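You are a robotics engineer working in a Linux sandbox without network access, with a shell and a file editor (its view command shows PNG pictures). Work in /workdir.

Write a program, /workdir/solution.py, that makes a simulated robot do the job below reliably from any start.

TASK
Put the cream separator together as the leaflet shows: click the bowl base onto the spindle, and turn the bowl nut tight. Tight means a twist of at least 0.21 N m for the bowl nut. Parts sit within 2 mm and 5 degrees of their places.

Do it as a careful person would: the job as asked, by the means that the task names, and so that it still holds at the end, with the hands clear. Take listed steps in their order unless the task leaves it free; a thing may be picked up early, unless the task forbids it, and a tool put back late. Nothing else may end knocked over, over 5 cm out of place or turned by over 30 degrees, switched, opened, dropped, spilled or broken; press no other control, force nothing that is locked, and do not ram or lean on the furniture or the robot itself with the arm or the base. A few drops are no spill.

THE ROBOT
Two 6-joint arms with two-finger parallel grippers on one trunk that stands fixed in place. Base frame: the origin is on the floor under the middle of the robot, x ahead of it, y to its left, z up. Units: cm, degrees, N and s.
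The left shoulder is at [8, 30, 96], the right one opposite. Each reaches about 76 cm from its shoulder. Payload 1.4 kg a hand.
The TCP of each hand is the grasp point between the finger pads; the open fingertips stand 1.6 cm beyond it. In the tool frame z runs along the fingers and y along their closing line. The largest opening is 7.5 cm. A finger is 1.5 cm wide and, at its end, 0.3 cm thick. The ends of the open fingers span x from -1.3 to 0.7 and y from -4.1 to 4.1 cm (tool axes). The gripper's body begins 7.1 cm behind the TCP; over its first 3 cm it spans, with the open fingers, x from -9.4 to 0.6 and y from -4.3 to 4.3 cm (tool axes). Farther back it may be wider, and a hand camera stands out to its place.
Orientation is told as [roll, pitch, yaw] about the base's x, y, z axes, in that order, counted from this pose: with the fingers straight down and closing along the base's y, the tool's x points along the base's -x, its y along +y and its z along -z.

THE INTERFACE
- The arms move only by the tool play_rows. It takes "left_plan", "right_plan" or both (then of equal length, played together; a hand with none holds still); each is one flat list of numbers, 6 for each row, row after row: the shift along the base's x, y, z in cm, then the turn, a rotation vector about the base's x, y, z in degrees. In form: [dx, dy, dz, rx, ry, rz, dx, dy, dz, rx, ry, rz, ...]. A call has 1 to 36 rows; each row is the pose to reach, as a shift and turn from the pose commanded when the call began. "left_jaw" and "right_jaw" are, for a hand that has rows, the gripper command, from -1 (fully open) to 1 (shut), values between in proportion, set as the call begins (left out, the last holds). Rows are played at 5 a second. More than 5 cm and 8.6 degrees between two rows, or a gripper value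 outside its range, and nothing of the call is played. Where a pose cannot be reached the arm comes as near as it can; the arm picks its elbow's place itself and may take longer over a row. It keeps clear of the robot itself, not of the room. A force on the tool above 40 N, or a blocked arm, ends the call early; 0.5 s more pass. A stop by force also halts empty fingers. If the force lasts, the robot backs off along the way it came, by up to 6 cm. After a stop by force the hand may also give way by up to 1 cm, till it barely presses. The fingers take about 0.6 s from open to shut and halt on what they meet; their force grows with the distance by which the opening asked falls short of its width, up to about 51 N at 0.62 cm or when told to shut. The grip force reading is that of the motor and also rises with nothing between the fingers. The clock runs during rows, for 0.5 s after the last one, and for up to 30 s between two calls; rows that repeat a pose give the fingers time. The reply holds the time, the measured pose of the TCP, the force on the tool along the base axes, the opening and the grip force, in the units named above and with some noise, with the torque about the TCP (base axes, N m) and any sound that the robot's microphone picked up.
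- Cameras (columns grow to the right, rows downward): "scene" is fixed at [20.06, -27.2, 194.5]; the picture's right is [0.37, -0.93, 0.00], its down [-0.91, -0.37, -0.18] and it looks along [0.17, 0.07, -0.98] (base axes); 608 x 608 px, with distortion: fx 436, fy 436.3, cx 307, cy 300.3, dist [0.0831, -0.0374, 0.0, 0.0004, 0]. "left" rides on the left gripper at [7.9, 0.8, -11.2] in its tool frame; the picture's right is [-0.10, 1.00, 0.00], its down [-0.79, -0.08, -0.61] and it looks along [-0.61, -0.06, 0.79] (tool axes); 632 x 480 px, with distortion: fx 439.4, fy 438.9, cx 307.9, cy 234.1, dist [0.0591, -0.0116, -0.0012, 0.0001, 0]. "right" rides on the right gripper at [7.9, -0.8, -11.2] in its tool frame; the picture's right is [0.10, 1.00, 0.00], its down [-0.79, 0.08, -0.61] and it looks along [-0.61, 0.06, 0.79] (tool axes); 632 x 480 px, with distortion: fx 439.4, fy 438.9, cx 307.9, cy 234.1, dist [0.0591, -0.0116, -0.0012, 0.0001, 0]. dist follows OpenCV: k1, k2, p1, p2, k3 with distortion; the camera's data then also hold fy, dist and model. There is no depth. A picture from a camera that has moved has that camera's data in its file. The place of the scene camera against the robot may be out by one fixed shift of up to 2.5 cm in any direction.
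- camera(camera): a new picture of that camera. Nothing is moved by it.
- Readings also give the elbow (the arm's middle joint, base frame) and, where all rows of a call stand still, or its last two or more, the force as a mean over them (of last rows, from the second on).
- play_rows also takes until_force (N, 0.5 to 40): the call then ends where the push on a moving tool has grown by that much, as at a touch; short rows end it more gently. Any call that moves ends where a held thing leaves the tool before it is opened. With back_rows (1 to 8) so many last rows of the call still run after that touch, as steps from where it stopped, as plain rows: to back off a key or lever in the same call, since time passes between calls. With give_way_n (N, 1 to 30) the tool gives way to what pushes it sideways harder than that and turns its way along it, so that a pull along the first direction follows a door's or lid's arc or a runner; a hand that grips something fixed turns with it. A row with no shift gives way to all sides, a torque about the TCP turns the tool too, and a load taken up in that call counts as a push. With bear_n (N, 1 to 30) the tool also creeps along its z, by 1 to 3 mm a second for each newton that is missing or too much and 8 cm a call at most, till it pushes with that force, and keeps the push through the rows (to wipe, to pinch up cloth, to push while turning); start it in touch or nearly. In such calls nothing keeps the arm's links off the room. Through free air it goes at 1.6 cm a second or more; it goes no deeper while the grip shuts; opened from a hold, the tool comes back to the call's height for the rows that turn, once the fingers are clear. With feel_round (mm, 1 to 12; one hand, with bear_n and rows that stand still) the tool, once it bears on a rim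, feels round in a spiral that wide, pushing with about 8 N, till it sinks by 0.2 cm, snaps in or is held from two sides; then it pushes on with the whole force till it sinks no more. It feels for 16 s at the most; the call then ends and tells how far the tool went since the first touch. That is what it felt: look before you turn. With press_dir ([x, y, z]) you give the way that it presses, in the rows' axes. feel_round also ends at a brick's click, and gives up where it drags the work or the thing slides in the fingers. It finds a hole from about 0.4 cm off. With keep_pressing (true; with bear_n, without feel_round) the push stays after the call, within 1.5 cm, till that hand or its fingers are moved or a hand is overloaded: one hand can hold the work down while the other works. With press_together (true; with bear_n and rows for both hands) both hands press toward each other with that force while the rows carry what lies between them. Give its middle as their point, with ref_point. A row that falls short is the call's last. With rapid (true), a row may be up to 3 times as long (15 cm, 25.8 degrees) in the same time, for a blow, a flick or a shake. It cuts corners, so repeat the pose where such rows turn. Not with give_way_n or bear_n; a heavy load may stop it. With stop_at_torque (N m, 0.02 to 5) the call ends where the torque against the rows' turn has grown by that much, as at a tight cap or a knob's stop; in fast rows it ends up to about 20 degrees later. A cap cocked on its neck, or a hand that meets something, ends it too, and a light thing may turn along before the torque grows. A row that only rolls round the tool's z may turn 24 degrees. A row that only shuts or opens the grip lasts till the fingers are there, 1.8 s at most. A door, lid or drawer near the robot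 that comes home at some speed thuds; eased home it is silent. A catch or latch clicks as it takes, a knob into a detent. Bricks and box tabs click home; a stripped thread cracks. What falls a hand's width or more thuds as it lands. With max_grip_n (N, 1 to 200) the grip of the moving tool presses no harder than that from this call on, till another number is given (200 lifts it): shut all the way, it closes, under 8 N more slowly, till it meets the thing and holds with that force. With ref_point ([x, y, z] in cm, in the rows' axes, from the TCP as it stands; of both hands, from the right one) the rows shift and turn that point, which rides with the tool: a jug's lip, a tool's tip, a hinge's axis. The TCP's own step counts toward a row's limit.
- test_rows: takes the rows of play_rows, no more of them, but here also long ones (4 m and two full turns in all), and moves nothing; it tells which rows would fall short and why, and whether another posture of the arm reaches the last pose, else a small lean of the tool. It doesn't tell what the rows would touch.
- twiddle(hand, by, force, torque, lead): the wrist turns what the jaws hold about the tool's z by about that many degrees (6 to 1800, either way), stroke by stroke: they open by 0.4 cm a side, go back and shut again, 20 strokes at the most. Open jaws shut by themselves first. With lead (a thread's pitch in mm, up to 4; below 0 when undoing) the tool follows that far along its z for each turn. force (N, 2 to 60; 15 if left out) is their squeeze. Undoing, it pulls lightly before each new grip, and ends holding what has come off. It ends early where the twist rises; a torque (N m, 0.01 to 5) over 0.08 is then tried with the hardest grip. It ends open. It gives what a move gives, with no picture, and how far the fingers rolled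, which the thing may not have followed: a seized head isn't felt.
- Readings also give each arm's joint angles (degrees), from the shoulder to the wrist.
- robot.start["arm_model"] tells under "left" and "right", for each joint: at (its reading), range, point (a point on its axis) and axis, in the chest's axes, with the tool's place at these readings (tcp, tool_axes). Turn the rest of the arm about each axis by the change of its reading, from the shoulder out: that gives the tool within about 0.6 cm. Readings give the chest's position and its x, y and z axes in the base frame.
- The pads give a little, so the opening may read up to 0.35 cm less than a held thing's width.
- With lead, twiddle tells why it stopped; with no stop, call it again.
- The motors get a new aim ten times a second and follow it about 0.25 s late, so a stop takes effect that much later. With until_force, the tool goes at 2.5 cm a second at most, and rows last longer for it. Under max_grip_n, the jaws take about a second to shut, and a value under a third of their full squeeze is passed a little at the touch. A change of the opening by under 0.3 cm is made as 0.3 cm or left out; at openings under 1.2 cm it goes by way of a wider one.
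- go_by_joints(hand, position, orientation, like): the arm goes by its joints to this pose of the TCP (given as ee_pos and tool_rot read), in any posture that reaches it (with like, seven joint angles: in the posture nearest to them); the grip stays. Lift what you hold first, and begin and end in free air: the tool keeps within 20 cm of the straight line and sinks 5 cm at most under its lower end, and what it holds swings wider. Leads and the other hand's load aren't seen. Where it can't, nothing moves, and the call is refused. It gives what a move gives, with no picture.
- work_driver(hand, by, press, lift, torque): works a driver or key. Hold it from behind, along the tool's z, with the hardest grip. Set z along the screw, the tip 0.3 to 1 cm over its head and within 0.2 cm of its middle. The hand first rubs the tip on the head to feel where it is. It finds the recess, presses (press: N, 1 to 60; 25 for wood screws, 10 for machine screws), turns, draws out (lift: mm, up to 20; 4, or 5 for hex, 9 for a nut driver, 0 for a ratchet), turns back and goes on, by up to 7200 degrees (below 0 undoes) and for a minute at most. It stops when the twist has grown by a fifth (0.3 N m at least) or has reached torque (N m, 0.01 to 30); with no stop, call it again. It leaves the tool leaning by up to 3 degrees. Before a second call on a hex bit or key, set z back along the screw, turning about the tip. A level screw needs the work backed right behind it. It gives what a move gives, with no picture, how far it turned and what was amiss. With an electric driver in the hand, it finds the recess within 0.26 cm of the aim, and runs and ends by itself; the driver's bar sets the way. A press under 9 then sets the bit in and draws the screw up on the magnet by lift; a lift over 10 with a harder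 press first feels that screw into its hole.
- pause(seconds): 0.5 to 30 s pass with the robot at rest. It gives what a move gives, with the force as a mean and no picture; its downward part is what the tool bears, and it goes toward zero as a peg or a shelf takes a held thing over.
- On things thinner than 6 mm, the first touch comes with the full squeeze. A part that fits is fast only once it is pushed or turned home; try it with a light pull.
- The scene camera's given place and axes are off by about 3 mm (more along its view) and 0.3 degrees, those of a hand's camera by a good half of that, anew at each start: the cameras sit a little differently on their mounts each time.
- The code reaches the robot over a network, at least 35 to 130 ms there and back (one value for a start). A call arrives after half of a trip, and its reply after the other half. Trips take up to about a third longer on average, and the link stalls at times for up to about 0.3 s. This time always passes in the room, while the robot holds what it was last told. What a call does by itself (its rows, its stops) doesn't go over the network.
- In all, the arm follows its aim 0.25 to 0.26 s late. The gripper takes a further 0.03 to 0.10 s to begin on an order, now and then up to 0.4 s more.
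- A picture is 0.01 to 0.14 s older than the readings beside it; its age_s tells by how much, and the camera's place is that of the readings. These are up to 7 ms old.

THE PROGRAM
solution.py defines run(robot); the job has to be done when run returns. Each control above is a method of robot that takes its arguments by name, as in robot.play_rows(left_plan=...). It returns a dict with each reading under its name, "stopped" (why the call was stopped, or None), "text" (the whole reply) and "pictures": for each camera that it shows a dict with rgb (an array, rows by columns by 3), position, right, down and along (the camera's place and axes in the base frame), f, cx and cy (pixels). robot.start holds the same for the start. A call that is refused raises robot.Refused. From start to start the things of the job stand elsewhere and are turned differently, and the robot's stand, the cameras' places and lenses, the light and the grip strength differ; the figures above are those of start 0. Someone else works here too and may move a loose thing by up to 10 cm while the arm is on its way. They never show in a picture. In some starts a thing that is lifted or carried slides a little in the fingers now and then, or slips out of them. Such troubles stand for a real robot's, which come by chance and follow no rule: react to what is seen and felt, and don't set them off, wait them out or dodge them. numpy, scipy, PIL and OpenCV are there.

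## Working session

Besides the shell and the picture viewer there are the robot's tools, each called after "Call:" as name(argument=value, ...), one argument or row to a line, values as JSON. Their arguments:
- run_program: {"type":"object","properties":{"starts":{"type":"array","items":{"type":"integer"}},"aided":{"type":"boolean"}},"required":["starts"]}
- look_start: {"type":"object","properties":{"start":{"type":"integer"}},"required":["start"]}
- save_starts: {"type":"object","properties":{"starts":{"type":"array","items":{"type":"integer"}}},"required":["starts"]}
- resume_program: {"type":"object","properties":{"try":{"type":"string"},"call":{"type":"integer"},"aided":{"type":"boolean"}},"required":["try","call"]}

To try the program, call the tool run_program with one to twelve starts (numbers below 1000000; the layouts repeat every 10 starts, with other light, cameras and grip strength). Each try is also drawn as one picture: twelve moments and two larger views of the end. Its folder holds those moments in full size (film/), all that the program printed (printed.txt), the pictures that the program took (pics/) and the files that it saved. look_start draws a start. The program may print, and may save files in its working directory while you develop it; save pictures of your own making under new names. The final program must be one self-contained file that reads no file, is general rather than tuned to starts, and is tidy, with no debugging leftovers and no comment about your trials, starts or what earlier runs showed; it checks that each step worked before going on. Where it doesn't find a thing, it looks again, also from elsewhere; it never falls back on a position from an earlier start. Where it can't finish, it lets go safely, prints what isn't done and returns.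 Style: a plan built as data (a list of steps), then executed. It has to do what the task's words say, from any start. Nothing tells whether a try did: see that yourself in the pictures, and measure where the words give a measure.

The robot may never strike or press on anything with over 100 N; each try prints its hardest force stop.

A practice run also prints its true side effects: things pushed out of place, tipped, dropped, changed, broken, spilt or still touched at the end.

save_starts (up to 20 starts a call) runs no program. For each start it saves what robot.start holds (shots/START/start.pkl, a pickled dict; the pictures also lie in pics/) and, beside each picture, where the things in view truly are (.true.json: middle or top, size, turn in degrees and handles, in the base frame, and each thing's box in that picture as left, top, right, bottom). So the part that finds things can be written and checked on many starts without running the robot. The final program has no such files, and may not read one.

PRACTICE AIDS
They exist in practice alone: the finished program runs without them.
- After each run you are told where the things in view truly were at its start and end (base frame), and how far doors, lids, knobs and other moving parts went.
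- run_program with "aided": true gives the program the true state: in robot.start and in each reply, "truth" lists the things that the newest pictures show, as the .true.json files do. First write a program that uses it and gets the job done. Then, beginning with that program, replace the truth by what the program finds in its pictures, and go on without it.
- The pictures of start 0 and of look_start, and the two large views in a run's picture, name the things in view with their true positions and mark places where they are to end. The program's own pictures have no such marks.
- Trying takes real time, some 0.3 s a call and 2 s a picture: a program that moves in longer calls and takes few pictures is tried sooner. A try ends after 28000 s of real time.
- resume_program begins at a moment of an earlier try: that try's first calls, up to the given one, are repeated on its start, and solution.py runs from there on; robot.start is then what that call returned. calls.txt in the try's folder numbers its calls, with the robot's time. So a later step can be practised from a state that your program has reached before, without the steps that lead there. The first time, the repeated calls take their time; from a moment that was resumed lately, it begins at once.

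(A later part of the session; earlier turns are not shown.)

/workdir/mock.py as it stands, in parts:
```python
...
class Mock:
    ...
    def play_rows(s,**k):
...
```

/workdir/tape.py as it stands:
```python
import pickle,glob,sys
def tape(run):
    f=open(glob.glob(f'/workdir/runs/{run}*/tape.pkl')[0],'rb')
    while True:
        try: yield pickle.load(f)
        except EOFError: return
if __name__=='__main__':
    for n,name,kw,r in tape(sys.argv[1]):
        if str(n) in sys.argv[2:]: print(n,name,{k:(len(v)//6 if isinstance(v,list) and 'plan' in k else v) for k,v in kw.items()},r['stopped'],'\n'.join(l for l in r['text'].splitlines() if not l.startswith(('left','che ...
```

```bash
cd /workdir && sed -n 290,380p src/g_job.py
```

```text
    def set_aside(self, leg):
        """Stands the part in the hand up on a free spot, or a slender one in its stand."""
        world, arm, part = self.world, leg.arm, leg.arm.load
        for attempt in range(4):
            onward = plan_set_down(world, leg)
            site = onward.site
            log("ASIDE", part.kind, site.place, "pitch", onward.pitch, "swing", wrap(onward.yaw - arm.azimuth(site.place)), "lean", tilt_of(onward.lie), "drop", site.drop, "cost", onward.cost)  # DEV
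            if site.stand:
                self.lower(onward)
                break
            self.travel(arm, arm.run_up(onward.tool(site.hover)))
            arm.settle(onward.tool(site.hover), 2, 0.4)
            world.look(arm)
            if attempt == 3 or room_for(world, part, upright(site.place, onward.yaw) @ onward.lie):
                self.roll_up(onward)
                if attempt == 3 or not part.shape.slender:
                    break
                arm.jaws(0, leg.grip.force)
                arm.slide(raised(arm.pose(), 3))
                self.look(arm)
        self.let_go(replace(onward, grip=replace(leg.grip, rise=max(part.shape.height, 3))))
        part.seen = False

    def roll_up(self, leg):
        """Sets the part in the hand on the table and rolls it upright there, letting it turn between the pads."""
        arm, site = leg.arm, leg.site
        poses, tools = upright(site.place + site.drop * UP, leg.yaw) @ np.array(rolling(arm, leg.pitch))
        arm.slide(tools[0])
        if len(tools) > 1:
            dev_state(self, leg=leg)  # DEV
            arm.jaws(0, 8)
            arm.sweep(tools[[0, 0, 0, *range(len(tools))]], 5)
            arm.hold = np.linalg.inv(tools[-1]) @ poses[-1]
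            log("  rolled", step_between(tools[-1], arm.pose()), arm.opening, arm.reading[arm.side + "_ft_force"]); self.world.look(arm)  # DEV

    def lower(self, leg):
        """Lines the part in the hand up over its site and lowers it there."""
        arm, site = leg.arm, leg.site
        for attempt in range(5):
            slack = 0.08 + 0.03 * attempt
            self.aim(arm, lambda: leg.tool(site.hover), site.hover - site.mouth, site.within, site.stand)
            dev_truth(self.world, arm.load, arm.pose() @ arm.hold)  # DEV
            if self.lines_up(leg, slack) and self.lands(leg) and (not site.unguided or self.centres(leg, slack)):
                return
            arm.slide(leg.tool(site.hover))
        raise Trouble(f"the {arm.load.kind} does not go down to its place")

    def lines_up(self, leg, slack):
        """Stops just above a close fit, if that is some way down. Returns whether the part is in line there."""
        arm, site = leg.arm, leg.site
        brink = site.drop if site.drop > site.mouth else site.mouth + 0.7
        if site.within >= 0.1 or site.hover - brink < 1:
            return True
        arm.slide(leg.tool(brink))
        self.look(arm)
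        log("  brink", arm.offset(leg.tool(brink))); dev_truth(self.world, arm.load, arm.pose() @ arm.hold)  # DEV
        if abs(arm.offset(leg.tool(brink))[1]) > slack:
            return False
        arm.trim(leg.tool(brink), 0.07, 0.25)
        return True

    def lands(self, leg):
        """Goes the rest of the way down. Returns whether the part got there."""
        arm, site = leg.arm, leg.site
        for attempt in range(1 if site.stand else 2):
            if attempt:
                self.circle(leg)
            arm.slide(leg.tool(site.drop or 0.05))
            if not site.hidden:
                self.look(arm)
            log("  lowered", arm.offset(leg.tool(0)), tilt_of(arm.pose() @ arm.hold), arm.reading[arm.side + "_ft_force"]); dev_truth(self.world, arm.load, arm.pose() @ arm.hold)  # DEV
            if arm.offset(leg.tool(site.drop))[2] < (0.33 if site.stand else 0.43):
                return True
        return False

    def centres(self, leg, slack):
        """Moves a part that has landed to the middle of its site. Returns whether it is there."""
        arm = leg.arm
        for _ in range(3):
            if abs(arm.offset(leg.tool(0))[0]) < slack:
                break
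            arm.trim(leg.tool(0.05), 0.07, 0.3)
            self.look(arm)
            log("  centred", arm.offset(leg.tool(0))); dev_truth(self.world, arm.load, arm.pose() @ arm.hold)  # DEV
        return length(arm.offset(leg.tool(0))[:2]) < slack + 0.03

    def circle(self, leg):
        """Moves a part that has caught on a rim round in a spiral, under a light push, for it to drop in."""
        height, turns = leg.arm.offset(leg.tool(0))[2] - 0.1, np.linspace(0, 3, 28)
        spiral = turned([1, 0], math.pi * (1 + 2 * turns))[:, :2] * (0.15 + 0.08 * turns)[:, None]
```

```bash
cd /workdir && cat src/e_world.py && cat t_drift.py && cat cfg.py && cat devrun.py
```

```text
# ---------------------------------------------------------------- what is known of the table

WORK_AREA = ((20, -85), (86, 47))
STANDING = np.diag(np.square([.4, .4, .01, .05, .05, 5]))       # the doubt of a part's pose on its level
SITTING = np.diag(np.square([.15, .15, .4, 4, 4, 4]))           # and just after it was let go
JOLT = np.array([.2, .2, .2, .3, .3, .3])                       # and that of a tool whose joints' play has shifted


class Thing:
    """A part or a stand: where the belief has it, and whether it stands there."""
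    lie = LEVEL                     # its pose, counted from its place and yaw
    tint = 0.0                      # the share of it that showed its colour on its seat
    handled = False

    def __init__(self, belief, kind):
        self.belief, self.kind, self.shape = belief, kind, SHAPES[kind]
        self.cells = belief.add(np.zeros(4), np.zeros((4, 4)))
        self.standing, self.fitted, self.seen, self.stand = False, False, False, None
        self.miss = np.zeros(6)     # its shift and turn from its seat, as last measured
        self.failures = []          # the arm and the pitch of each grip that has failed on it

    @property
    def place(self):
        return self.belief.mean[self.cells[:3]]

    @property
    def yaw(self):
        return self.belief.mean[self.cells[3]]

    @property
    def pose(self):
        return upright(self.place, self.yaw) @ self.lie

    @property
    def askew(self):
        return self.lie is not LEVEL

    def put(self, place, yaw, spread, like=None, lie=LEVEL):
        self.belief.set(self.cells, np.append(place, yaw), spread, like and like.cells)
        self.standing, self.lie = True, lie

    def lay(self, pose):
        self.put(pose[:3, 3], 0, [.25, .25, .1, 2], lie=frame(pose[:3, :3], 0 * UP))


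class SceneCamera:
    def __init__(self, robot, belief):
        self.robot, self.belief = robot, belief
        self.given = Picture(robot.start["pictures"]["scene"]).pose
        self.cells = belief.add(np.zeros(6), np.diag(np.square([1.3, 1.3, 1.3, .25, .25, .25])))

    def camera_pose(self):
        return nudged(self.given, self.belief.mean[self.cells])

    def camera_rates(self):
        turns = np.radians(np.cross(self.camera_pose()[:3, 3], np.eye(3)))
        return np.block([[np.eye(3), np.zeros((3, 3))], [turns, np.eye(3)]])

    def snap(self):
        picture = Picture(self.robot.camera(camera="scene")["pictures"]["scene"])
        picture.pose = self.camera_pose()
        return picture


class World:
    """The things on the table, and the cameras that tell where they are."""

    def __init__(self, robot):
        self.belief = Belief()
        self.arms = [Arm(robot, side, self.belief) for side in HANDS]
        self.scene = SceneCamera(robot, self.belief)
        self.things = []
        self.overview = None    # the scene picture from before anything was moved
        self.front = None       # the least x at which parts stood

    @property
    def drive(self):
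        return next(thing for thing in self.things if thing.kind == "drive unit")

    def add(self, kind):
        self.things.append(Thing(self.belief, kind))
        return self.things[-1]

    def standing(self, kind=None):
        return [thing for thing in self.things if thing.standing and kind in (None, thing.kind)]

    def bodies(self, *but):
        """The shapes and poses of everything that stands or is held."""
        held = [(arm.load.shape, arm.pose() @ arm.hold) for arm in self.arms if arm.load and arm.load not in but]
        return held + [(thing.shape, thing.pose) for thing in self.standing() if thing not in but]

    def rates(self, camera, camera_rates, thing, pivot):
        """How each cell of the belief shifts and turns a thing, about a pivot, before a camera."""
        rates = np.zeros((6, len(self.belief.mean)))
        rates[[0, 1, 2, 5], thing.cells] = 1
        shifts, turns = camera_rates[:, :3], camera_rates[:, 3:]
        rates[:, camera.cells] = -np.c_[shifts + np.radians(np.cross(turns, pivot)), turns].T
        return rates

    def outlines(self, picture, things):
        outlines = {}
        for thing in things:
            middle = within(picture.pose, thing.place + UP * thing.shape.height / 2)
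            if middle[2] > 3 and (np.abs(middle[:2]) < 0.8 * middle[2] + thing.shape.span).all():
                outlines[thing] = picture.outline(thing.shape, thing.pose, self.bodies(thing))
        return {thing: outline for thing, outline in outlines.items() if len(outline) > 20}

    def line_up(self, picture, camera, things):
        """Moves the belief to where the things roughly show, by the largest group of matches that agree."""
        belief, camera_rates, sightings = self.belief, camera.camera_rates(), []
        for thing in things:
            middle = thing.place + UP * thing.shape.height / 2
            slopes = (picture.project(middle + 0.01 * np.eye(3)) - picture.project(middle)).T * 100
            rates = slopes @ self.rates(camera, camera_rates, thing, middle)[:3]
            doubt = math.sqrt(np.trace(rates @ belief.cov @ rates.T))
            if doubt > 2.5 and thing.shape.radius:
                shifts, scores = picture.match([(thing.shape, thing.pose)], min(2.5 * doubt + 4, 110), self.bodies(thing))
                if scores.max() > SURE:
                    sightings.append((scores.max(), rates, shifts[scores.argmax()], 1.5 * picture.shrink_at(middle)))
        sightings.sort(key=lambda sighting: -sighting[0])
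        groups = [(0, 0)]
        for seed in range(min(len(sightings), 5)):
            change, cov, worth = np.zeros(len(belief.mean)), belief.cov, 0
            for score, rates, shift, noise in [sightings[seed], *sightings[:seed], *sightings[seed + 1:]]:
                firmness = np.linalg.inv(rates @ cov @ rates.T + noise ** 2 * np.eye(2))
                miss = shift - rates @ change
                if miss @ firmness @ miss < 14:
                    gain = cov @ rates.T @ firmness
                    change, cov, worth = change + gain @ miss, cov - gain @ rates @ cov, worth + score
            groups.append((worth, change))
        belief.mean = belief.mean + max(groups, key=lambda group: group[0])[1]

    def study(self, picture, camera, trust=1.0, rough=True):
        """Updates the belief by a picture.

        Returns, for each thing in view, the share of its outline on edges, and the share of all outlines.
        """
        belief, prior = self.belief, self.belief.mean.copy()
        picture.pose = camera.camera_pose()
        outlines = self.outlines(picture, self.standing())
        if rough:
            self.line_up(picture, camera, sorted(outlines, key=lambda thing: -len(outlines[thing]))[:10])
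        for reach in (6, 4, 3, 2, 2):
            picture.pose, camera_rates = camera.camera_pose(), camera.camera_rates()
            if reach in (6, 3):
                outlines = self.outlines(picture, self.standing())
            info, draw, shares = np.zeros(belief.cov.shape), np.zeros(len(prior)), {}
            for thing, outline in outlines.items():
                own_info, own_draw, shares[thing] = picture.pull(placed(outline, thing.pose), reach, thing.place)
                if reach > 2 or shares[thing] > 0.3:
                    rates = self.rates(camera, camera_rates, thing, thing.place)
                    info, draw = info + trust * rates.T @ own_info @ rates, draw + trust * rates.T @ own_draw
            cov = np.linalg.solve(np.eye(len(prior)) + belief.cov @ info, belief.cov)
            belief.mean = prior + cov @ (draw + info @ (belief.mean - prior))
        belief.cov = (cov + cov.T) / 2
        return shares, np.average(list(shares.values()), weights=[len(o) for o in outlines.values()]) if shares else 0

    def look(self, arm):
        """Takes and studies a hand's picture. Returns it with the shares of the things' outlines that it bears out."""
        belief = self.belief
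        for thing in self.standing():
            belief.blur(thing.cells, [.004, .004, .002, .02])
        picture = arm.snap()
        before = arm.pose()  # DEV
        prior = belief.copy()
        shares, fit = self.study(picture, arm)
        if fit < 0.55 and shares:
            first, (belief.mean, belief.cov) = belief.copy(), map(np.copy, prior)
            belief.blur(arm.cells[42:48], JOLT)
            other_shares, other_fit = self.study(picture, arm)
            log("  again", fit, other_fit)  # DEV
            if other_fit > fit + 0.08:
                shares, fit = other_shares, other_fit
            else:
                belief.mean, belief.cov = first
        if fit < 0.36:
            log("  picture not matched", dev_shares(shares))  # DEV
            (belief.mean, belief.cov), shares = prior, dict.fromkeys(shares, 0)
        picture.pose = arm.camera_pose()
        for thing in shares:
            if shares[thing] < 0.55 and thing.shape.radius and not thing.fitted and thing.kind not in ("drive unit", "peg"):
                self.follow(picture, thing, shares)
            thing.seen |= shares[thing] > 0.45
        dev_picture(self, picture); log("  look", arm.side, "jump", step_between(before, arm.pose()), dev_shares(shares))  # DEV
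        return picture, shares

    def square_drive(self, pictures):
        """Tells the drive unit's yaw: roughly by its crank in the scene picture, then by its foot in the others."""
        drive, self.overview.pose = self.drive, self.scene.camera_pose()
        yaws = facing(self.overview, drive.shape, upright(drive.place)) + np.linspace(-8, 8, 65)
        sharp = sum(sharpness(picture, drive.shape.blocks[0], drive.place, yaws, self.bodies()) for picture in pictures)
        self.belief.set(drive.cells[3:], yaws[sharp.argmax()] if sharp.any() else yaws.mean(), 0.1)
        log("  drive yaw", yaws.mean(), drive.yaw)  # DEV

    def jog(self, stand):
        """Allows for a stand having been pushed a little, along with those on its board and what waits on them."""
        group = [thing for thing in self.standing() if (thing.stand or thing).kind == stand.kind]
        middle = np.mean([thing.place for thing in group], 0)
        ways = np.zeros((len(self.belief.mean), 3))
        for thing in group:
            x, y, _ = np.radians(thing.place - middle)
            ways[thing.cells] = np.array([[1, 0, -y], [0, 1, x], [0, 0, 0], [0, 0, 1]]) * [.15, .15, .8]
        self.belief.cov += ways @ ways.T

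    def follow(self, picture, thing, shares):
        """Looks for a loose thing that shows badly: close to where it was, and for a part then farther round."""
        others = self.bodies(thing)
        if len(picture.outline(thing.shape, thing.pose, others)) < 80:
            return
        pose, share = picture.measure(thing.shape, thing.pose, others, thing.place, SITTING if thing.askew else STANDING)
        if thing.askew and share > max(0.45, shares[thing] + 0.1):
            log("  nudged askew", thing.kind, step_between(thing.pose, pose), shares[thing], share)  # DEV
            thing.lay(pose)
            shares[thing] = share
        elif share > max(0.55, shares[thing] + 0.15):
            step = step_between(thing.pose, pose)
            log("  nudged", thing.kind, step, shares[thing], share)  # DEV
            for moved in filter(None, (thing, thing.stand)):
                self.belief.mean[moved.cells] += [*step[:2], 0, step[5] * (moved is thing and thing.kind in PARTS)]
                self.belief.blur(moved.cells, [.15, .15, .01, 1.5])
            shares[thing] = share
        elif share < 0.4 and thing.kind in PARTS:
            self.spot(picture, thing, thing.place, shares)

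    def taken(self, part, shares):
        """The kinds and places of the other parts, but for those that the shares cast doubt on."""
        return [(other.kind, other.place) for other in self.standing()
                if other is not part and other.kind in PARTS and shares.get(other, 1) > 0.35]

    def newcomers(self, picture, part):
        """The places, clear of the separator, where a new scene picture shows something like a part."""
        for thing in self.standing():
            if thing.fitted:
                picture.cover(carry(thing.pose, thing.shape.hull()), 3)
        picture.layers.clear()
        low, high = np.array(WORK_AREA) + [[0], [8]]
        return [place for _, place in novelties(self.overview, picture, part.shape)
                if (low < place[:2]).all() and (place[:2] < high).all()]

    def spot(self, picture, part, centre, shares):
        """Searches a hand's picture for a part round a place, and enters it where it shows well."""
        fits = [(None, 0)]
        for level in levels_of(part.kind):
            hits = search(picture, part.kind, level, centre[:2] - 13, centre[:2] + 13)
            for _, place in open_hits(part.shape.radius, hits, self.taken(part, shares))[:2]:
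                guess = upright(place, facing(picture, part.shape, upright(place)))
                others = self.bodies(part, part.stand) + group_at(part.kind, place)[1:]
                if len(picture.outline(part.shape, guess, others)) > 50:
                    fits.append(picture.measure(part.shape, guess, others, place, STANDING))
        pose, share = max(fits, key=lambda fit: fit[1])
        log("  spot", part.kind, part.place, pose is not None and pose[:3, 3], share)  # DEV
        if share > 0.58 or share > 0.42 and not part.handled and length(pose[:3, 3] - part.place) < 1:
            self.enter(picture, part, pose[:3, 3], 0.4)
            shares[part] = share

    def spot_askew(self, pictures, part, place):
        """Searches the hands' pictures for a part that lies anyhow near a place, and enters it where it shows well."""
        shape, others, fits = part.shape, self.bodies(part), []
        skin = shape.surface(shape.radius / 5)[:, 0]
        for guess in attitudes(pictures, shape, place)[:14]:
            guess = guess @ upright(0 * UP, facing(pictures[0], shape, guess))
            pose, share = measure_jointly(pictures, shape, guess, others)
            gaps = clearance(spheres_at(carry(pose, skin), 0.0)[:, None], others)
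            tint = np.mean([picture.tint(shape, pose, others) for picture in pictures])
            log("   askew", round(share, 2), "tint", tint, "gap", gaps.min(), (gaps < 0.05).mean(), shape.middle(pose), tilt_of(pose), bearing(pose[:, 2]))  # DEV
            if -0.5 < gaps.min() < 1 and (gaps < 0.05).mean() < 0.5:
                fits.append((pose, share * min(1, 0.6 + tint)))
        pose, share = max(fits, key=lambda fit: fit[1], default=(None, 0))
        log("  spot askew", part.kind, place, share, pose is not None and (shape.middle(pose), tilt_of(pose), bearing(pose[:, 2])), (DEV.get("truth") or {}).get(part.kind))  # DEV
        if share > 0.5:
            part.stand, part.seen = None, True
            part.lay(pose)
            if tilt_of(pose) < 6 and pose[2, 3] < TABLE + 0.3:
                part.put(np.append(pose[:2, 3], TABLE), bearing(pose[:, 0]), [.25, .25, .03, 2])

    def enter(self, picture, part, place, spread):
        """Takes a part, and the stand that it waits on, into the belief where a picture shows it."""
        part.put(place, facing(picture, part.shape, upright(place)), [spread, spread, .03, 4])
        kind, height = STANDS.get(part.kind, (None, 0))
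        if kind and place[2] > TABLE + height / 2:
            foot = place - UP * height
            known = [stand for stand in self.standing(kind) if length(stand.place - foot) < 3]
            part.stand = known[0] if known else part.stand or self.add(kind)
            yaw = 0 if SHAPES[kind].radius else facing(picture, SHAPES[kind], upright(foot))
            part.stand.put(foot, yaw, [.06, .06, .03, 4], part)
        else:
            part.stand = None

    def lift_for(self, part, pose):
        """How far a part at a pose has to rise to be well above all that lies under or within it."""
        middle, lowest = part.shape.middle(pose), carry(pose, part.shape.hull())[:, 2].min()
        return max(other.place[2] + other.shape.height + 1 - lowest if length((other.place - middle)[:2])
                   < max(part.shape.radius, other.shape.radius) else 0 for other in self.standing() if other is not part)
# residual between the chain of relative rows and the measured pose, call by call
import sys,pickle,numpy as np,glob
from scipy.spatial.transform import Rotation as R
from tape import tape
np.set_printoptions(precision=2,suppress=True,linewidth=200)
run,side=sys.argv[1:3]; lo,hi=int(sys.argv[3]),int(sys.argv[4]); P=None; last=None
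for n,name,kw,r in tape(run):
    if side+'_ee_pos' not in r: continue
    p=np.array(r[side+'_ee_pos']); q=R.from_euler('xyz',r[side+'_tool_rot'],degrees=True)
    if P is None: P,Q=p.copy(),q; continue
    if name=='play_rows' and side+'_plan' in kw:
        row=np.array(kw[side+'_plan'][-6:]); P=P+row[:3]; Q=R.from_rotvec(row[3:],degrees=True)*Q
        if r['stopped']: P,Q=p.copy(),q
        d=np.r_[p-P,(q*Q.inv()).as_rotvec(degrees=True)]
        extra=[l for l in r['text'].splitlines() if not l.startswith(('left','right','chest','time'))]
        if lo<=n<=hi and (last is None or np.abs((d-last)/[.6,.6,.6,2,2,2]).max()>1 or len(sys.argv)>5): print(n,len(kw[side+'_plan'])//6,d,np.array(r[side+'_joint angles'])[[0,1,3,4,5,6]].round(),str(extra)[:150])
        last=d
STEPS=range(20)
class DevRobot:
    def __init__(self, robot):
        self.r, self.start, self.Refused = robot, robot.start, robot.Refused
        self.tape = open("tape.pkl", "wb")
    def __getattr__(self, name):
        def call(**kw):
            DEV["calls"] += 1
            r = getattr(self.r, name)(**kw)
            DEV["t"] = r.get("time_s", DEV["t"])
            if r.get("truth"): DEV["truth"] = {t["name"]: t for t in r["truth"]}
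            if r.get("stopped"): log("   STOPPED", r["stopped"])
            heard = [l for l in r["text"].splitlines() if any(w in l.lower() for w in ("sound", "heard", "click", "thud", "crack"))]
            if heard: log("   HEARD", heard)
            pickle.dump((DEV["calls"], name, kw, r), self.tape); self.tape.flush()
            return r
        return call
def run(robot):
    resumed = robot.start.get("time_s", 0) > 1
    robot = DEV["robot"] = DevRobot(robot); t = time.time()
    cfg = {}; exec(open("/workdir/cfg.py").read(), globals(), cfg)
    globals().update(cfg.get("SET", {}))
    try:
        first = 0
        if resumed:
            s = dev_load(*cfg["RESUME"]); job, first = s["job"], s["step"]
            if "resume" in cfg:
                first = cfg["resume"](robot, job, s)
        else:
            job = Job(robot); job.survey()
        if "test" in cfg:
            cfg["test"](job)
        for i in [i for i in cfg.get("STEPS", range(20)) if i >= first]:
            DEV["step"] = i; dev_state(job); job.fit(PLAN[i])
        job.park(*job.world.arms); dev_state(job); print("all done")
    except Exception:
        log(traceback.format_exc()); print(traceback.format_exc()[-200:])
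    print("real", round(time.time() - t), "cpu", round(time.process_time()), "calls", DEV["calls"], "pics", DEV["n"])
```

```bash
cd /workdir && ls runs | tail -12 && python3 t_drift.py 035_start104 right 95 135 v | cut -c1-260; grep -n "STOPPED\|TROUBLE\|STATE\|state" runs/035_start104/log.txt | head -40; ls runs/035_start104; ls runs/035_start104/* | head -30
```

```text
032_start100
032_start95
033_start95
034_start95
035_start103
035_start104
035_start105
035_start107
035_start109
035_start112
035_start113
035_start114
95 5 [-0.35 -0.16 -0.7   0.38  0.16 -0.03] [ 19.  33. 100.  -5.  91.   0.] []
97 18 [-0.15 -0.23  0.67  0.85 -1.03 -0.2 ] [20. 28. 85. 36. 93.  3.] []
99 9 [-0.07 -0.19  0.72  0.46 -0.7  -0.07] [ 29.  41.  64.  54. 115.  48.] []
101 16 [ 0.    0.07 -0.23  0.47  0.67 -0.46] [ 10.  37.  69.  51.  71. -43.] []
103 2 [-0.01  0.05 -0.22  0.47  0.67 -0.46] [ 10.  37.  69.  51.  71. -43.] []
104 18 [-0.17 -0.25  0.84  0.94 -0.89  0.04] [ 11.  35.  88.  12.  63. -27.] []
105 8 [ 0.12 -0.17  1.29  1.39 -1.02  0.08] [ 12.  37.  91.   7.  64. -25.] []
107 4 [ 0.14  0.03  1.31  1.28 -0.89 -0.05] [ 12.  38.  92.   5.  64. -25.] []
109 4 [ 0.17  0.02  1.57  1.32 -1.02 -0.03] [ 12.  39.  92.   4.  64. -25.] []
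110 25 [0. 0. 0. 0. 0. 0.] [ 12.  39.  94.   0.  63. -25.] ['stops so far: 1', 'stopped in row 17 (right hand): the arm was blocked (hand on something outside); the commanded pose is now the measured one']
111 6 [-1.14 -0.69 -2.63 -2.2   4.01 -0.77] [ 12.  38.  91.  10.  64. -26.] ['stops so far: 1']
113 5 [-1.41 -0.64 -2.96 -2.07  5.29 -0.83] [ 12.  36.  89.  18.  64. -26.] ['stops so far: 1']
114 2 [-1.42 -0.62 -2.78 -2.12  5.54 -0.69] [ 12.  36.  88.  19.  64. -26.] ['stops so far: 1']
115 9 [-1.12 -0.59 -2.02  0.56  5.4  -0.8 ] [ 17.   8. 134.   5.  88.   0.] ['stops so far: 1']
116 8 [-0.94 -0.42 -1.34  0.75  4.33 -1.12] [ 18.  13. 136.  -1.  90.   2.] ['stops so far: 1']
117 9 [-0.96 -0.45 -1.38  0.72  4.13 -1.04] [ 19.  12. 137.  -2.  91.   1.] ['stops so far: 1']
118 9 [-0.96 -0.45 -1.36  0.79  4.22 -1.01] [ 19.  11. 137.  -3.  91.   1.] ['stops so far: 1']
119 9 [-0.96 -0.5  -1.32  1.08  4.39 -0.92] [ 19.  11. 136.  -3.  91.   1.] ['stops so far: 1']
120 9 [-0.93 -0.46 -1.39  0.66  4.44 -1.04] [ 19.  11. 136.  -3.  92.   1.] ['stops so far: 1']
122 9 [-0.93 -0.5  -1.32  0.96  4.07 -0.8 ] [ 19.  11. 137.  -3.  92.   1.] ['stops so far: 1']
123 9 [-0.9  -0.42 -1.31  0.83  4.14 -0.99] [ 19.  11. 136.  -3.  92.   1.] ['stops so far: 1']
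124 9 [-0.92 -0.48 -1.35  1.02  4.21 -1.01] [ 19.  11. 137.  -3.  92.   1.] ['stops so far: 1']
125 9 [-0.95 -0.49 -1.34  0.96  4.09 -0.96] [ 19.  11. 137.  -3.  92.   1.] ['stops so far: 1']
126 9 [-0.98 -0.48 -1.37  0.97  4.32 -0.81] [ 19.  11. 137.  -3.  92.   1.] ['stops so far: 1']
127 9 [-0.86 -0.53 -1.34  0.82  4.11 -1.03] [ 19.  11. 137.  -3.  92.   1.] ['stops so far: 1']
128 9 [-0.92 -0.53 -1.29  0.94  4.11 -1.05] [ 19.  11. 137.  -3.  92.   1.] ['stops so far: 1']
129 9 [-0.93 -0.5  -1.33  0.97  4.25 -0.93] [ 19.  11. 136.  -3.  92.   1.] ['stops so far: 1']
131 9 [-0.95 -0.44 -1.3   0.89  4.06 -1.09] [ 19.  11. 137.  -3.  92.   1.] ['stops so far: 1']
132 9 [-0.92 -0.53 -1.37  0.71  4.41 -1.  ] [ 19.  11. 136.  -3.  92.   0.] ['stops so far: 1']
133 9 [-0.95 -0.5  -1.28  0.77  4.07 -1.05] [ 19.  11. 137.  -3.  92.   1.] ['stops so far: 1']
134 9 [-0.93 -0.52 -1.34  0.99  4.06 -1.08] [ 19.  11. 137.  -4.  92.   1.] ['stops so far: 1']
135 9 [-0.92 -0.49 -1.3   0.84  4.17 -1.02] [ 19.  11. 136.  -3.  92.   1.] ['stops so far: 1']
60:24|p11    state 24
100:55|p18    state 55
174:110|p34    STOPPED stopped in row 17 (right hand): the arm was blocked (hand on something outside); the commanded pose is now the measured one
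180:112|p35    state 112
257:181|p45    state 181
285:204|p51    state 204
312:226|p57    state 226
346:251|p64    state 251
382:279|p71    state 279
418:311|p77    state 311
470:355|p85    state 355
528:404|p97    state 404
559:428|p104    state 428
613:475|p109 TROUBLE the hand does not come to rest over its place 
667:524|p114 TROUBLE the hand does not come to rest over its place 
721:573|p119 TROUBLE the hand does not come to rest over its place 
775:622|p124 TROUBLE the hand does not come to rest over its place 
829:669|p129 TROUBLE the hand does not come to rest over its place 
883:718|p134 TROUBLE the hand does not come to rest over its place 
937:767|p139 TROUBLE the hand does not come to rest over its place 
991:816|p144 TROUBLE the hand does not come to rest over its place 
1010:    DEV["step"] = i; dev_state(job); job.fit(PLAN[i])
calls.txt
dev
film
film.png
log.txt
pics
poses.pkl
printed.txt
solution.py
state
tape.pkl
runs/035_start104/calls.txt
runs/035_start104/film.png
runs/035_start104/log.txt
runs/035_start104/poses.pkl
runs/035_start104/printed.txt
runs/035_start104/solution.py
runs/035_start104/tape.pkl

runs/035_start104/dev:
001.jpg
002.jpg
003.jpg
004.jpg
005.jpg
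006.jpg
007.jpg
008.jpg
009.jpg
010.jpg
011.jpg
012.jpg
013.jpg
014.jpg
015.jpg
016.jpg
017.jpg
018.jpg
019.jpg
020.jpg
021.jpg
```

```bash
cd /workdir && cat tape.py devlib.py lg.sh
```

```text
import pickle,glob,sys
def tape(run):
    f=open(glob.glob(f'/workdir/runs/{run}*/tape.pkl')[0],'rb')
    while True:
        try: yield pickle.load(f)
        except EOFError: return
if __name__=='__main__':
    for n,name,kw,r in tape(sys.argv[1]):
        if str(n) in sys.argv[2:]: print(n,name,{k:(len(v)//6 if isinstance(v,list) and 'plan' in k else v) for k,v in kw.items()},r['stopped'],'\n'.join(l for l in r['text'].splitlines() if not l.startswith(('left','chest'))))
import numpy as np, cv2, pickle, json, math
from scipy.spatial.transform import Rotation as Rot
R0=np.diag([-1.,1,-1])
def rpy2R(rpy): return Rot.from_euler('xyz',rpy,degrees=True).as_matrix()@R0
class Dev:
    def __init__(s,robot):
        s.r=robot; s.last=robot.start; s.log=[]
    def pose(s,h): return np.array(s.last[h+'_ee_pos']), rpy2R(s.last[h+'_tool_rot'])
    def rel(s,h,d,rv=(0,0,0),step=3.0,rstep=7.0,hold=1,**kw):
        d=np.array(d,float); rv=np.array(rv,float)
        n=max(1,math.ceil(np.linalg.norm(d)/step),math.ceil(np.linalg.norm(rv)/rstep))
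        rows=[np.r_[d,rv]*(i+1)/n for i in range(n)]+[np.r_[d,rv]]*hold
        s.last=s.r.play_rows(**{h+'_plan':[float(x) for x in np.ravel(rows)]},**kw)
        if s.last['stopped']: print('STOP',s.last['stopped'])
        return s.last
    def go(s,h,p,rpy,**kw):
        p0,Rc=s.pose(h); R=rpy2R(rpy) if np.ndim(rpy)==1 else rpy
        s.rel(h,np.array(p)-p0,Rot.from_matrix(R@Rc.T).as_rotvec(degrees=True),**kw)
        print(h,'go',np.round(p,1),'->',s.last[h+'_ee_pos'],s.last[h+'_tool_rot'],s.last[h+'_joint angles'],s.last[h+'_ft_force'])
    def snap(s,c,tag=''):
        r=s.r.camera(camera=c); s.log.append((tag,c,r)); return r
    def save(s): pickle.dump(s.log,open('log.pkl','wb'))
from kin import *
CAM={'left':np.array([7.9,.8,-11.2]),'right':np.array([7.9,-.8,-11.2])}
J1={'left':np.array([6,30.]),'right':np.array([6,-30.])}
def az(h,X): return math.degrees(math.atan2(X[1]-J1[h][1],X[0]-J1[h][0]))
def view(h,X,pitch,dist,dyaw=0,roll=0,aim=(0,0,1.5)):
    R=tool(az(h,X)+dyaw,pitch,roll); u=np.array(aim)-CAM[h]; u/=np.linalg.norm(u)
    return np.array(X)-R@(CAM[h]+u*dist),R
class J:
    def __init__(s,robot,h):
        s.r=robot; s.h=h; s.A=Arm(robot.start,h); s.q=s.A.q0.copy(); s.log=[]
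    def go(s,q,tag='',hold=0,n=None,**kw):
        p0,R0_=s.A.fk(s.q); p1,R1=s.A.fk(q)
        n=n or max(1,math.ceil(np.abs(q-s.q).max()/4)); rows=[]
        for k in list(range(1,n+1))+[n]*hold:
            p,R=s.A.fk(s.q+(q-s.q)*k/n); rows+=[*(p-p0),*Rot.from_matrix(R@R0_.T).as_rotvec(degrees=True)]
        r=s.r.play_rows(**{s.h+'_plan':[float(x) for x in rows]},**kw); s.q=np.array(q)
        if r['stopped']: print(tag,r['stopped'])
        s.log.append((tag,s.q.copy(),r)); return r
#!/bin/bash
# lg.sh run from to : short log
awk -F'|' -v a=${2:-0} -v b=${3:-99999} '$1+0>=a && $1+0<=b' runs/$1*/log.txt | grep -v -E "route 1 |state|plan " | sed -E -e 's/ +/ /g' -e 's/\[ /[/g' -e 's/(^|[^0-9])0\./\1./g' | cut -c1-${W:-150}
```

```bash
cd /workdir && python3 tape.py 035_start104 109 110 111 | cut -c1-260; cat > solution.py <<'E'
import numpy as np
def show(tag, r):
    print(tag, r["time_s"], r["right_ee_pos"], r["right_tool_rot"], r["right_ft_force"], r["right_joint angles"], r["stopped"], [l for l in r["text"].splitlines() if not l.startswith(("left", "right", "chest", "time"))])
def run(robot):
    r = robot.start; show("start", r)
    try:
        r = robot.go_by_joints(hand="right", position=r["right_ee_pos"], orientation=r["right_tool_rot"], like=r["right_joint angles"]); show("resync", r)
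    except robot.Refused as e:
        print("refused", e)
    r = robot.play_rows(right_plan=[0,0,1,0,0,0, 0,0,2,0,0,0, 0,0,3,0,0,0, 0,0,3,0,0,0]); show("up3", r)
    r = robot.play_rows(right_plan=[0,0,1,0,0,0, 0,0,2,0,0,0, 0,0,3,0,0,0, 0,0,3,0,0,0]); show("up6", r)
    p, o = r["right_ee_pos"], r["right_tool_rot"]
    r = robot.go_by_joints(hand="right", position=p, orientation=o, like=r["right_joint angles"]); show("resync", r)
    r = robot.go_by_joints(hand="right", position=p, orientation=o, like=r["right_joint angles"]); show("resync", r)
    r = robot.play_rows(right_plan=[0,0,1,0,0,0, 0,0,2,0,0,0, 0,0,3,0,0,0, 0,0,3,0,0,0]); show("up9", r)
E
```

```text
109 play_rows {'right_plan': 4} None time_s: 254.5
right_ee_pos: [58.16, -13.02, 85.96]
right_tool_rot: [-2.0, -50.8, 49.2]
right_ft_force: [-0.3, -0.4, 0.2]
right_torque: [0.01, 0.02, 0.02]
right_gripper_width: 5.57
right_gripper_force: 0.0
right_joint angles: [12.2, 38.6, 0.0, 92.4, 3.6, 64.0, -25.1]
right_elbow: [24.09, -26.11, 116.59]
right joints allow a turn about the tool's z of: [140.0, -90.0]
110 play_rows {'right_plan': 25} stopped in row 17 (right hand): the arm was blocked (hand on something outside); the commanded pose is now the measured one time_s: 258.4
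right_ee_pos: [58.23, -12.8, 85.27]
right_tool_rot: [-2.9, -52.1, 50.7]
right_ft_force: [-1.9, 0.3, 3.1]
right_torque: [0.07, 0.01, 0.0]
right_gripper_width: 5.57
right_gripper_force: 0.1
right_joint angles: [12.2, 39.3, 0.0, 94.0, 0.2, 63.2, -25.4]
right_elbow: [24.31, -26.11, 116.39]
right joints allow a turn about the tool's z of: [140.0, -90.0]
stops so far: 1
stopped in row 17 (right hand): the arm was blocked (hand on something outside); the commanded pose is now the measured one
111 play_rows {'right_plan': 6} None time_s: 260.2
right_ee_pos: [57.03, -13.54, 85.92]
right_tool_rot: [0.1, -47.3, 47.7]
right_ft_force: [0.4, -0.7, -1.4]
right_torque: [-0.02, -0.02, 0.0]
right_gripper_width: 5.57
right_gripper_force: 1.0
right_joint angles: [12.1, 37.9, 0.0, 91.3, 9.5, 64.5, -26.0]
right_elbow: [23.78, -26.21, 116.81]
right joints allow a turn about the tool's z of: [140.0, -90.0]
stops so far: 1
```

Call:
resume_program(
  try="035_start104",
  call=110,
)

```text
start 104: the program ran to its end; ended at 265 s after 6 calls; force stops 0; side effects: none; picture: runs/037_start104/film.png
truly, at the start (base frame, cm): bowl seal middle [42.9, -39.1, 76.2], turned -99.0 degrees; milk distributor middle [40.1, -19.0, 76.7], turned -84.0 degrees; cone disc middle [42.2, 23.8, 76.7], turned -89.0 degrees; cone disc middle [42.3, 15.6, 76.7], turned -89.0 degrees; cone disc middle [42.4, 7.4, 76.7], turned -89.0 degrees; cone disc middle [42.5, -0.8, 76.7], turned -89.0 degrees; cone disc middle [50.4, 23.9, 76.7], turned -89.0 degrees; cone disc middle [50.5, 15.7, 76.7], turned -89.0 degrees; cone disc middle [50.6, 7.5, 76.7], turned -89.0 degrees; top disc middle [50.7, -0.7, 77.6], turned -89.0 degrees; bowl hood middle [40.7, -49.3, 77.6], turned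 -90.0 degrees; bowl guard middle [54.0, -27.3, 76.7], turned -94.0 degrees; skim spout middle [65.0, 5.7, 75.2], turned 74.0 degrees; cream spout middle [73.3, -33.9, 75.2], turned -89.0 degrees; float chamber middle [54.0, -41.8, 76.2], turned -92.0 degrees; milk float middle [55.8, -52.3, 75.0], turned -105.0 degrees
truly, at the end (base frame, cm): bowl seal middle [58.5, -13.0, 83.2], turned -33.0 degrees; milk distributor middle [40.1, -19.0, 76.7], turned -84.0 degrees; cone disc middle [42.2, 23.8, 76.7], turned -89.0 degrees; cone disc middle [42.3, 15.6, 76.7], turned -89.0 degrees; cone disc middle [42.4, 7.4, 76.7], turned -89.0 degrees; cone disc middle [42.5, -0.8, 76.7], turned -89.0 degrees; cone disc middle [50.4, 23.9, 76.7], turned -89.0 degrees; cone disc middle [50.5, 15.7, 76.7], turned -89.0 degrees; cone disc middle [50.6, 7.5, 76.7], turned -89.0 degrees; top disc middle [50.7, -0.7, 77.6], turned -89.0 degrees; bowl guard middle [54.0, -27.3, 76.7], turned -94.0 degrees; skim spout middle [65.0, 5.7, 75.2], turned 74.0 degrees; cream spout middle [73.3, -33.9, 75.2], turned -89.0 degrees; milk float middle [55.8, -52.3, 75.0], turned -105.0 degrees; milk tank middle [64.2, 27.6, 77.3], turned -111.0 degrees; tank stopper middle [68.2, -55.5, 78.7], turned -118.0 degrees
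start 258.4 [58.24, -12.81, 85.25] [-2.9, -52.1, 50.7] [-1.6, -0.3, 3.9] [12.2, 39.3, 0.0, 94.0, 0.2, 63.2, -25.4] stopped in row 17 (right hand): the arm was blocked (hand on something outside); the commanded pose is now the measured one ['stops so far: 1', 'stopped in row 17 (right hand): the arm was blocked (hand on something outside); the commanded pose is now the measured one']
resync 259.2 [58.36, -12.94, 85.45] [-2.9, -52.1, 50.5] [0.0, -0.6, 1.5] [12.0, 39.2, 0.0, 93.7, 0.5, 63.2, -25.4] None ['stops so far: 1']
up3 260.6 [57.99, -12.98, 87.09] [-2.2, -51.2, 49.9] [-0.1, 0.3, -0.9] [12.1, 37.2, 0.0, 92.3, 5.0, 63.4, -25.4] None ['stops so far: 1']
up6 262.0 [57.99, -12.92, 89.93] [-2.1, -51.2, 49.9] [-0.6, -0.5, -0.1] [12.1, 34.7, 0.0, 89.3, 10.5, 63.4, -25.4] None ['stops so far: 1']
resync 262.8 [57.92, -12.91, 89.85] [-2.0, -51.0, 49.8] [0.6, -0.5, -0.1] [12.2, 34.8, 0.0, 89.3, 10.6, 63.4, -25.4] None ['stops so far: 1']
resync 263.6 [57.94, -12.96, 89.86] [-2.0, -51.0, 49.8] [0.0, -0.1, -0.1] [12.1, 34.8, 0.0, 89.3, 10.6, 63.4, -25.4] None ['stops so far: 1']
up9 265.0 [57.81, -13.02, 91.74] [-1.1, -50.3, 49.1] [-0.5, -0.7, -0.3] [12.1, 33.6, 0.0, 86.2, 15.8, 63.4, -25.4] None ['stops so far: 1']
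```

```bash
cd /workdir && grep -h HEARD runs/03*/log.txt | sed -E 's/^[0-9]+\|p[0-9]+ +//' | sed -E 's/[0-9.]+ s/N s/g' | sort | uniq -c | sort -rn | head -20; grep -h STOPPED runs/03*/log.txt | sed -E 's/^[0-9]+\|p[0-9]+ +//' | sed -E 's/[0-9.]+/N/g' | sort | uniq -c | sort -rn | head; cat mock.py | head -80
```

```text
      8 HEARD ['heard: snap']
      5 HEARD ['heard: thud']
      6 STOPPED stopped in row N (right hand): the held thing left the tool; the commanded pose is now the measured one
      5 STOPPED stopped in row N (right hand): the torque grew by the amount asked; the commanded pose is now the measured one
      5 STOPPED stopped in row N (right hand): the arm was blocked (hand on something outside); the commanded pose is now the measured one
      2 STOPPED stopped in row N (right hand): the force on the tool passed its limit at N N (the readings are from after the stop); the commanded pose is now the measured one
import pickle,time,sys,copy,os
import main
from main import *
main.LAG[:]=0; main.PLAY[:]=0
DEV['pics']=False; main.dev_picture=lambda *a:None; main.dev_state=lambda *a,**k:None
WIDTH=None
class Refused(Exception): pass
class Mock:
    Refused=Refused
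    def __init__(s,st,scene):
        s.start=st; s.scene=scene; s.r=dict(st); s.t=0; s.job=None
        s.ch={h:Chain(st,h) for h in HANDS}; s.q={h:s.ch[h].home for h in HANDS}
        s.cmd={h:frame(Rotation.from_euler("xyz",st[h+"_tool_rot"],degrees=True).as_matrix()@FINGERS_DOWN,st[h+"_ee_pos"]) for h in HANDS}
    def play_rows(s,**k):
        DEV['calls']+=1
        h='left' if 'left_plan' in k else 'right'; rows=np.array(k[h+'_plan']).reshape(-1,6)
        assert len(rows)<=36
        P=nudged(s.cmd[h],rows); d=step_between(np.concatenate([s.cmd[h][None],P[:-1]]),P)
        if length(d[:,:3]).max()>5 or length(d[:,3:]).max()>8.6: raise Refused('row %s'%d.round(1))
        s.cmd[h]=P[-1]; s.t+=len(rows)/5+.7
        r=s.r=dict(s.r); r['text']='heard: snap'; r['stopped']=None
        r[h+'_ee_pos']=P[-1][:3,3].tolist(); r[h+'_tool_rot']=Rotation.from_matrix(P[-1][:3,:3]@FINGERS_DOWN).as_euler('xyz',degrees=True).tolist()
        for p in P: s.q[h]=s.ch[h].solve(p,s.q[h])[0]
        r[h+'_joint angles']=np.insert(s.q[h],2,0).tolist()
        if h+'_jaw' in k: r[h+'_gripper_width']=max((1-k[h+'_jaw'])/2*7.5, (WIDTH or GRIPS[DEV['kind']].width) if k[h+'_jaw']==1 else 0)
        if 'stop_at_torque' in k:
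            nut=s.job.world.standing('bowl nut')
            if nut:
                s.job.world.belief.mean[nut[0].cells[2]]=max(nut[0].place[2]-.3,90.7); r[h+'_torque']=[0,0,.4*(nut[0].place[2]<90.75)]
        return r
    def camera(s,camera):
        DEV['calls']+=1; s.t+=1
        return {'pictures':{camera:s.scene if camera=='scene' else s.start['pictures'][camera]}}
def study(self,picture,camera,trust=1,rough=True): return {t:.8 for t in self.outlines(picture,self.standing())}, .8
Picture.tint=lambda *a:1; World.study=study; Arm.find_fingers=lambda *a:None
Picture.measure=lambda self,shape,guess,*a:(guess,.8)
_fa=facing
main.facing=lambda p,s,pl,span=180: _fa(p,s,pl) if span==180 else 0
def spot(self,picture,part,centre,shares): part.standing=True; shares[part]=.8
World.spot=spot
_let=Job.let_go
def let_go(self,leg):
    part=leg.arm.load; _let(self,leg)
    if part.kind=='cone disc': self.world.belief.mean[part.cells[2]]=leg.site.place[2]
    if part.kind=='bowl seal': self.world.belief.mean[part.cells[2]]=leg.site.place[2]+.6
Job.let_go=let_go
_ins=Job.inspect
def inspect(self,arm,part,site):
    ok=_ins(self,arm,part,site)
    if part.kind=='bowl seal' and part.miss[2]>.3: part.miss[3]=8
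    return ok
Job.inspect=inspect
def boot(s):
    os.makedirs(f'v/m{s}',exist_ok=True); DEV.update(dir=f'v/m{s}',file=None,calls=0)
    st,out=pickle.load(open(f'runs/010_start{s}/log.pkl','rb'))
    R=Mock(st,out[0][2]['pictures']['scene']); job=R.job=Job(R); t0=time.time()
    tr={x['name']:np.array(x['centre']) for x in out[0][2]['truth']}
    _so=share_out
    def so(wanted,hits):
        G=_so(wanted,hits); off=np.append(np.median([tr[k][:2]-pl[:2] for k,pl in G if k in tr and k not in('cone disc','skim spout','cream spout','drive unit')],0),0)
        job.world.belief.mean[job.world.scene.cells[:3]]=off; so.off=off
        return G
    main.share_out=so
    _en=World.enter
    def study0(self,picture,camera,trust=1,rough=True):
        if not rough:
            for t in self.things: self.belief.mean[t.cells[:3]]+=so.off
        return study(self,picture,camera)
    World.study=study0
    job.survey()
    return job,R,t0
for s in map(int,sys.argv[1:] if __name__=='__main__' else []):
    job,R,t0=boot(s)
    for step in [PLAN[i] for i in eval(os.environ.get('STEPS','range(20)'))]:
        DEV['kind']=step.kind
        try: job.fit(step)
        except Trouble as e: print(s,'FAILED',step.kind,e)
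    job.park(*job.world.arms)
    print(s,'cpu',round(time.time()-t0),'sim',round(R.t),'calls',DEV['calls'],flush=True)
```

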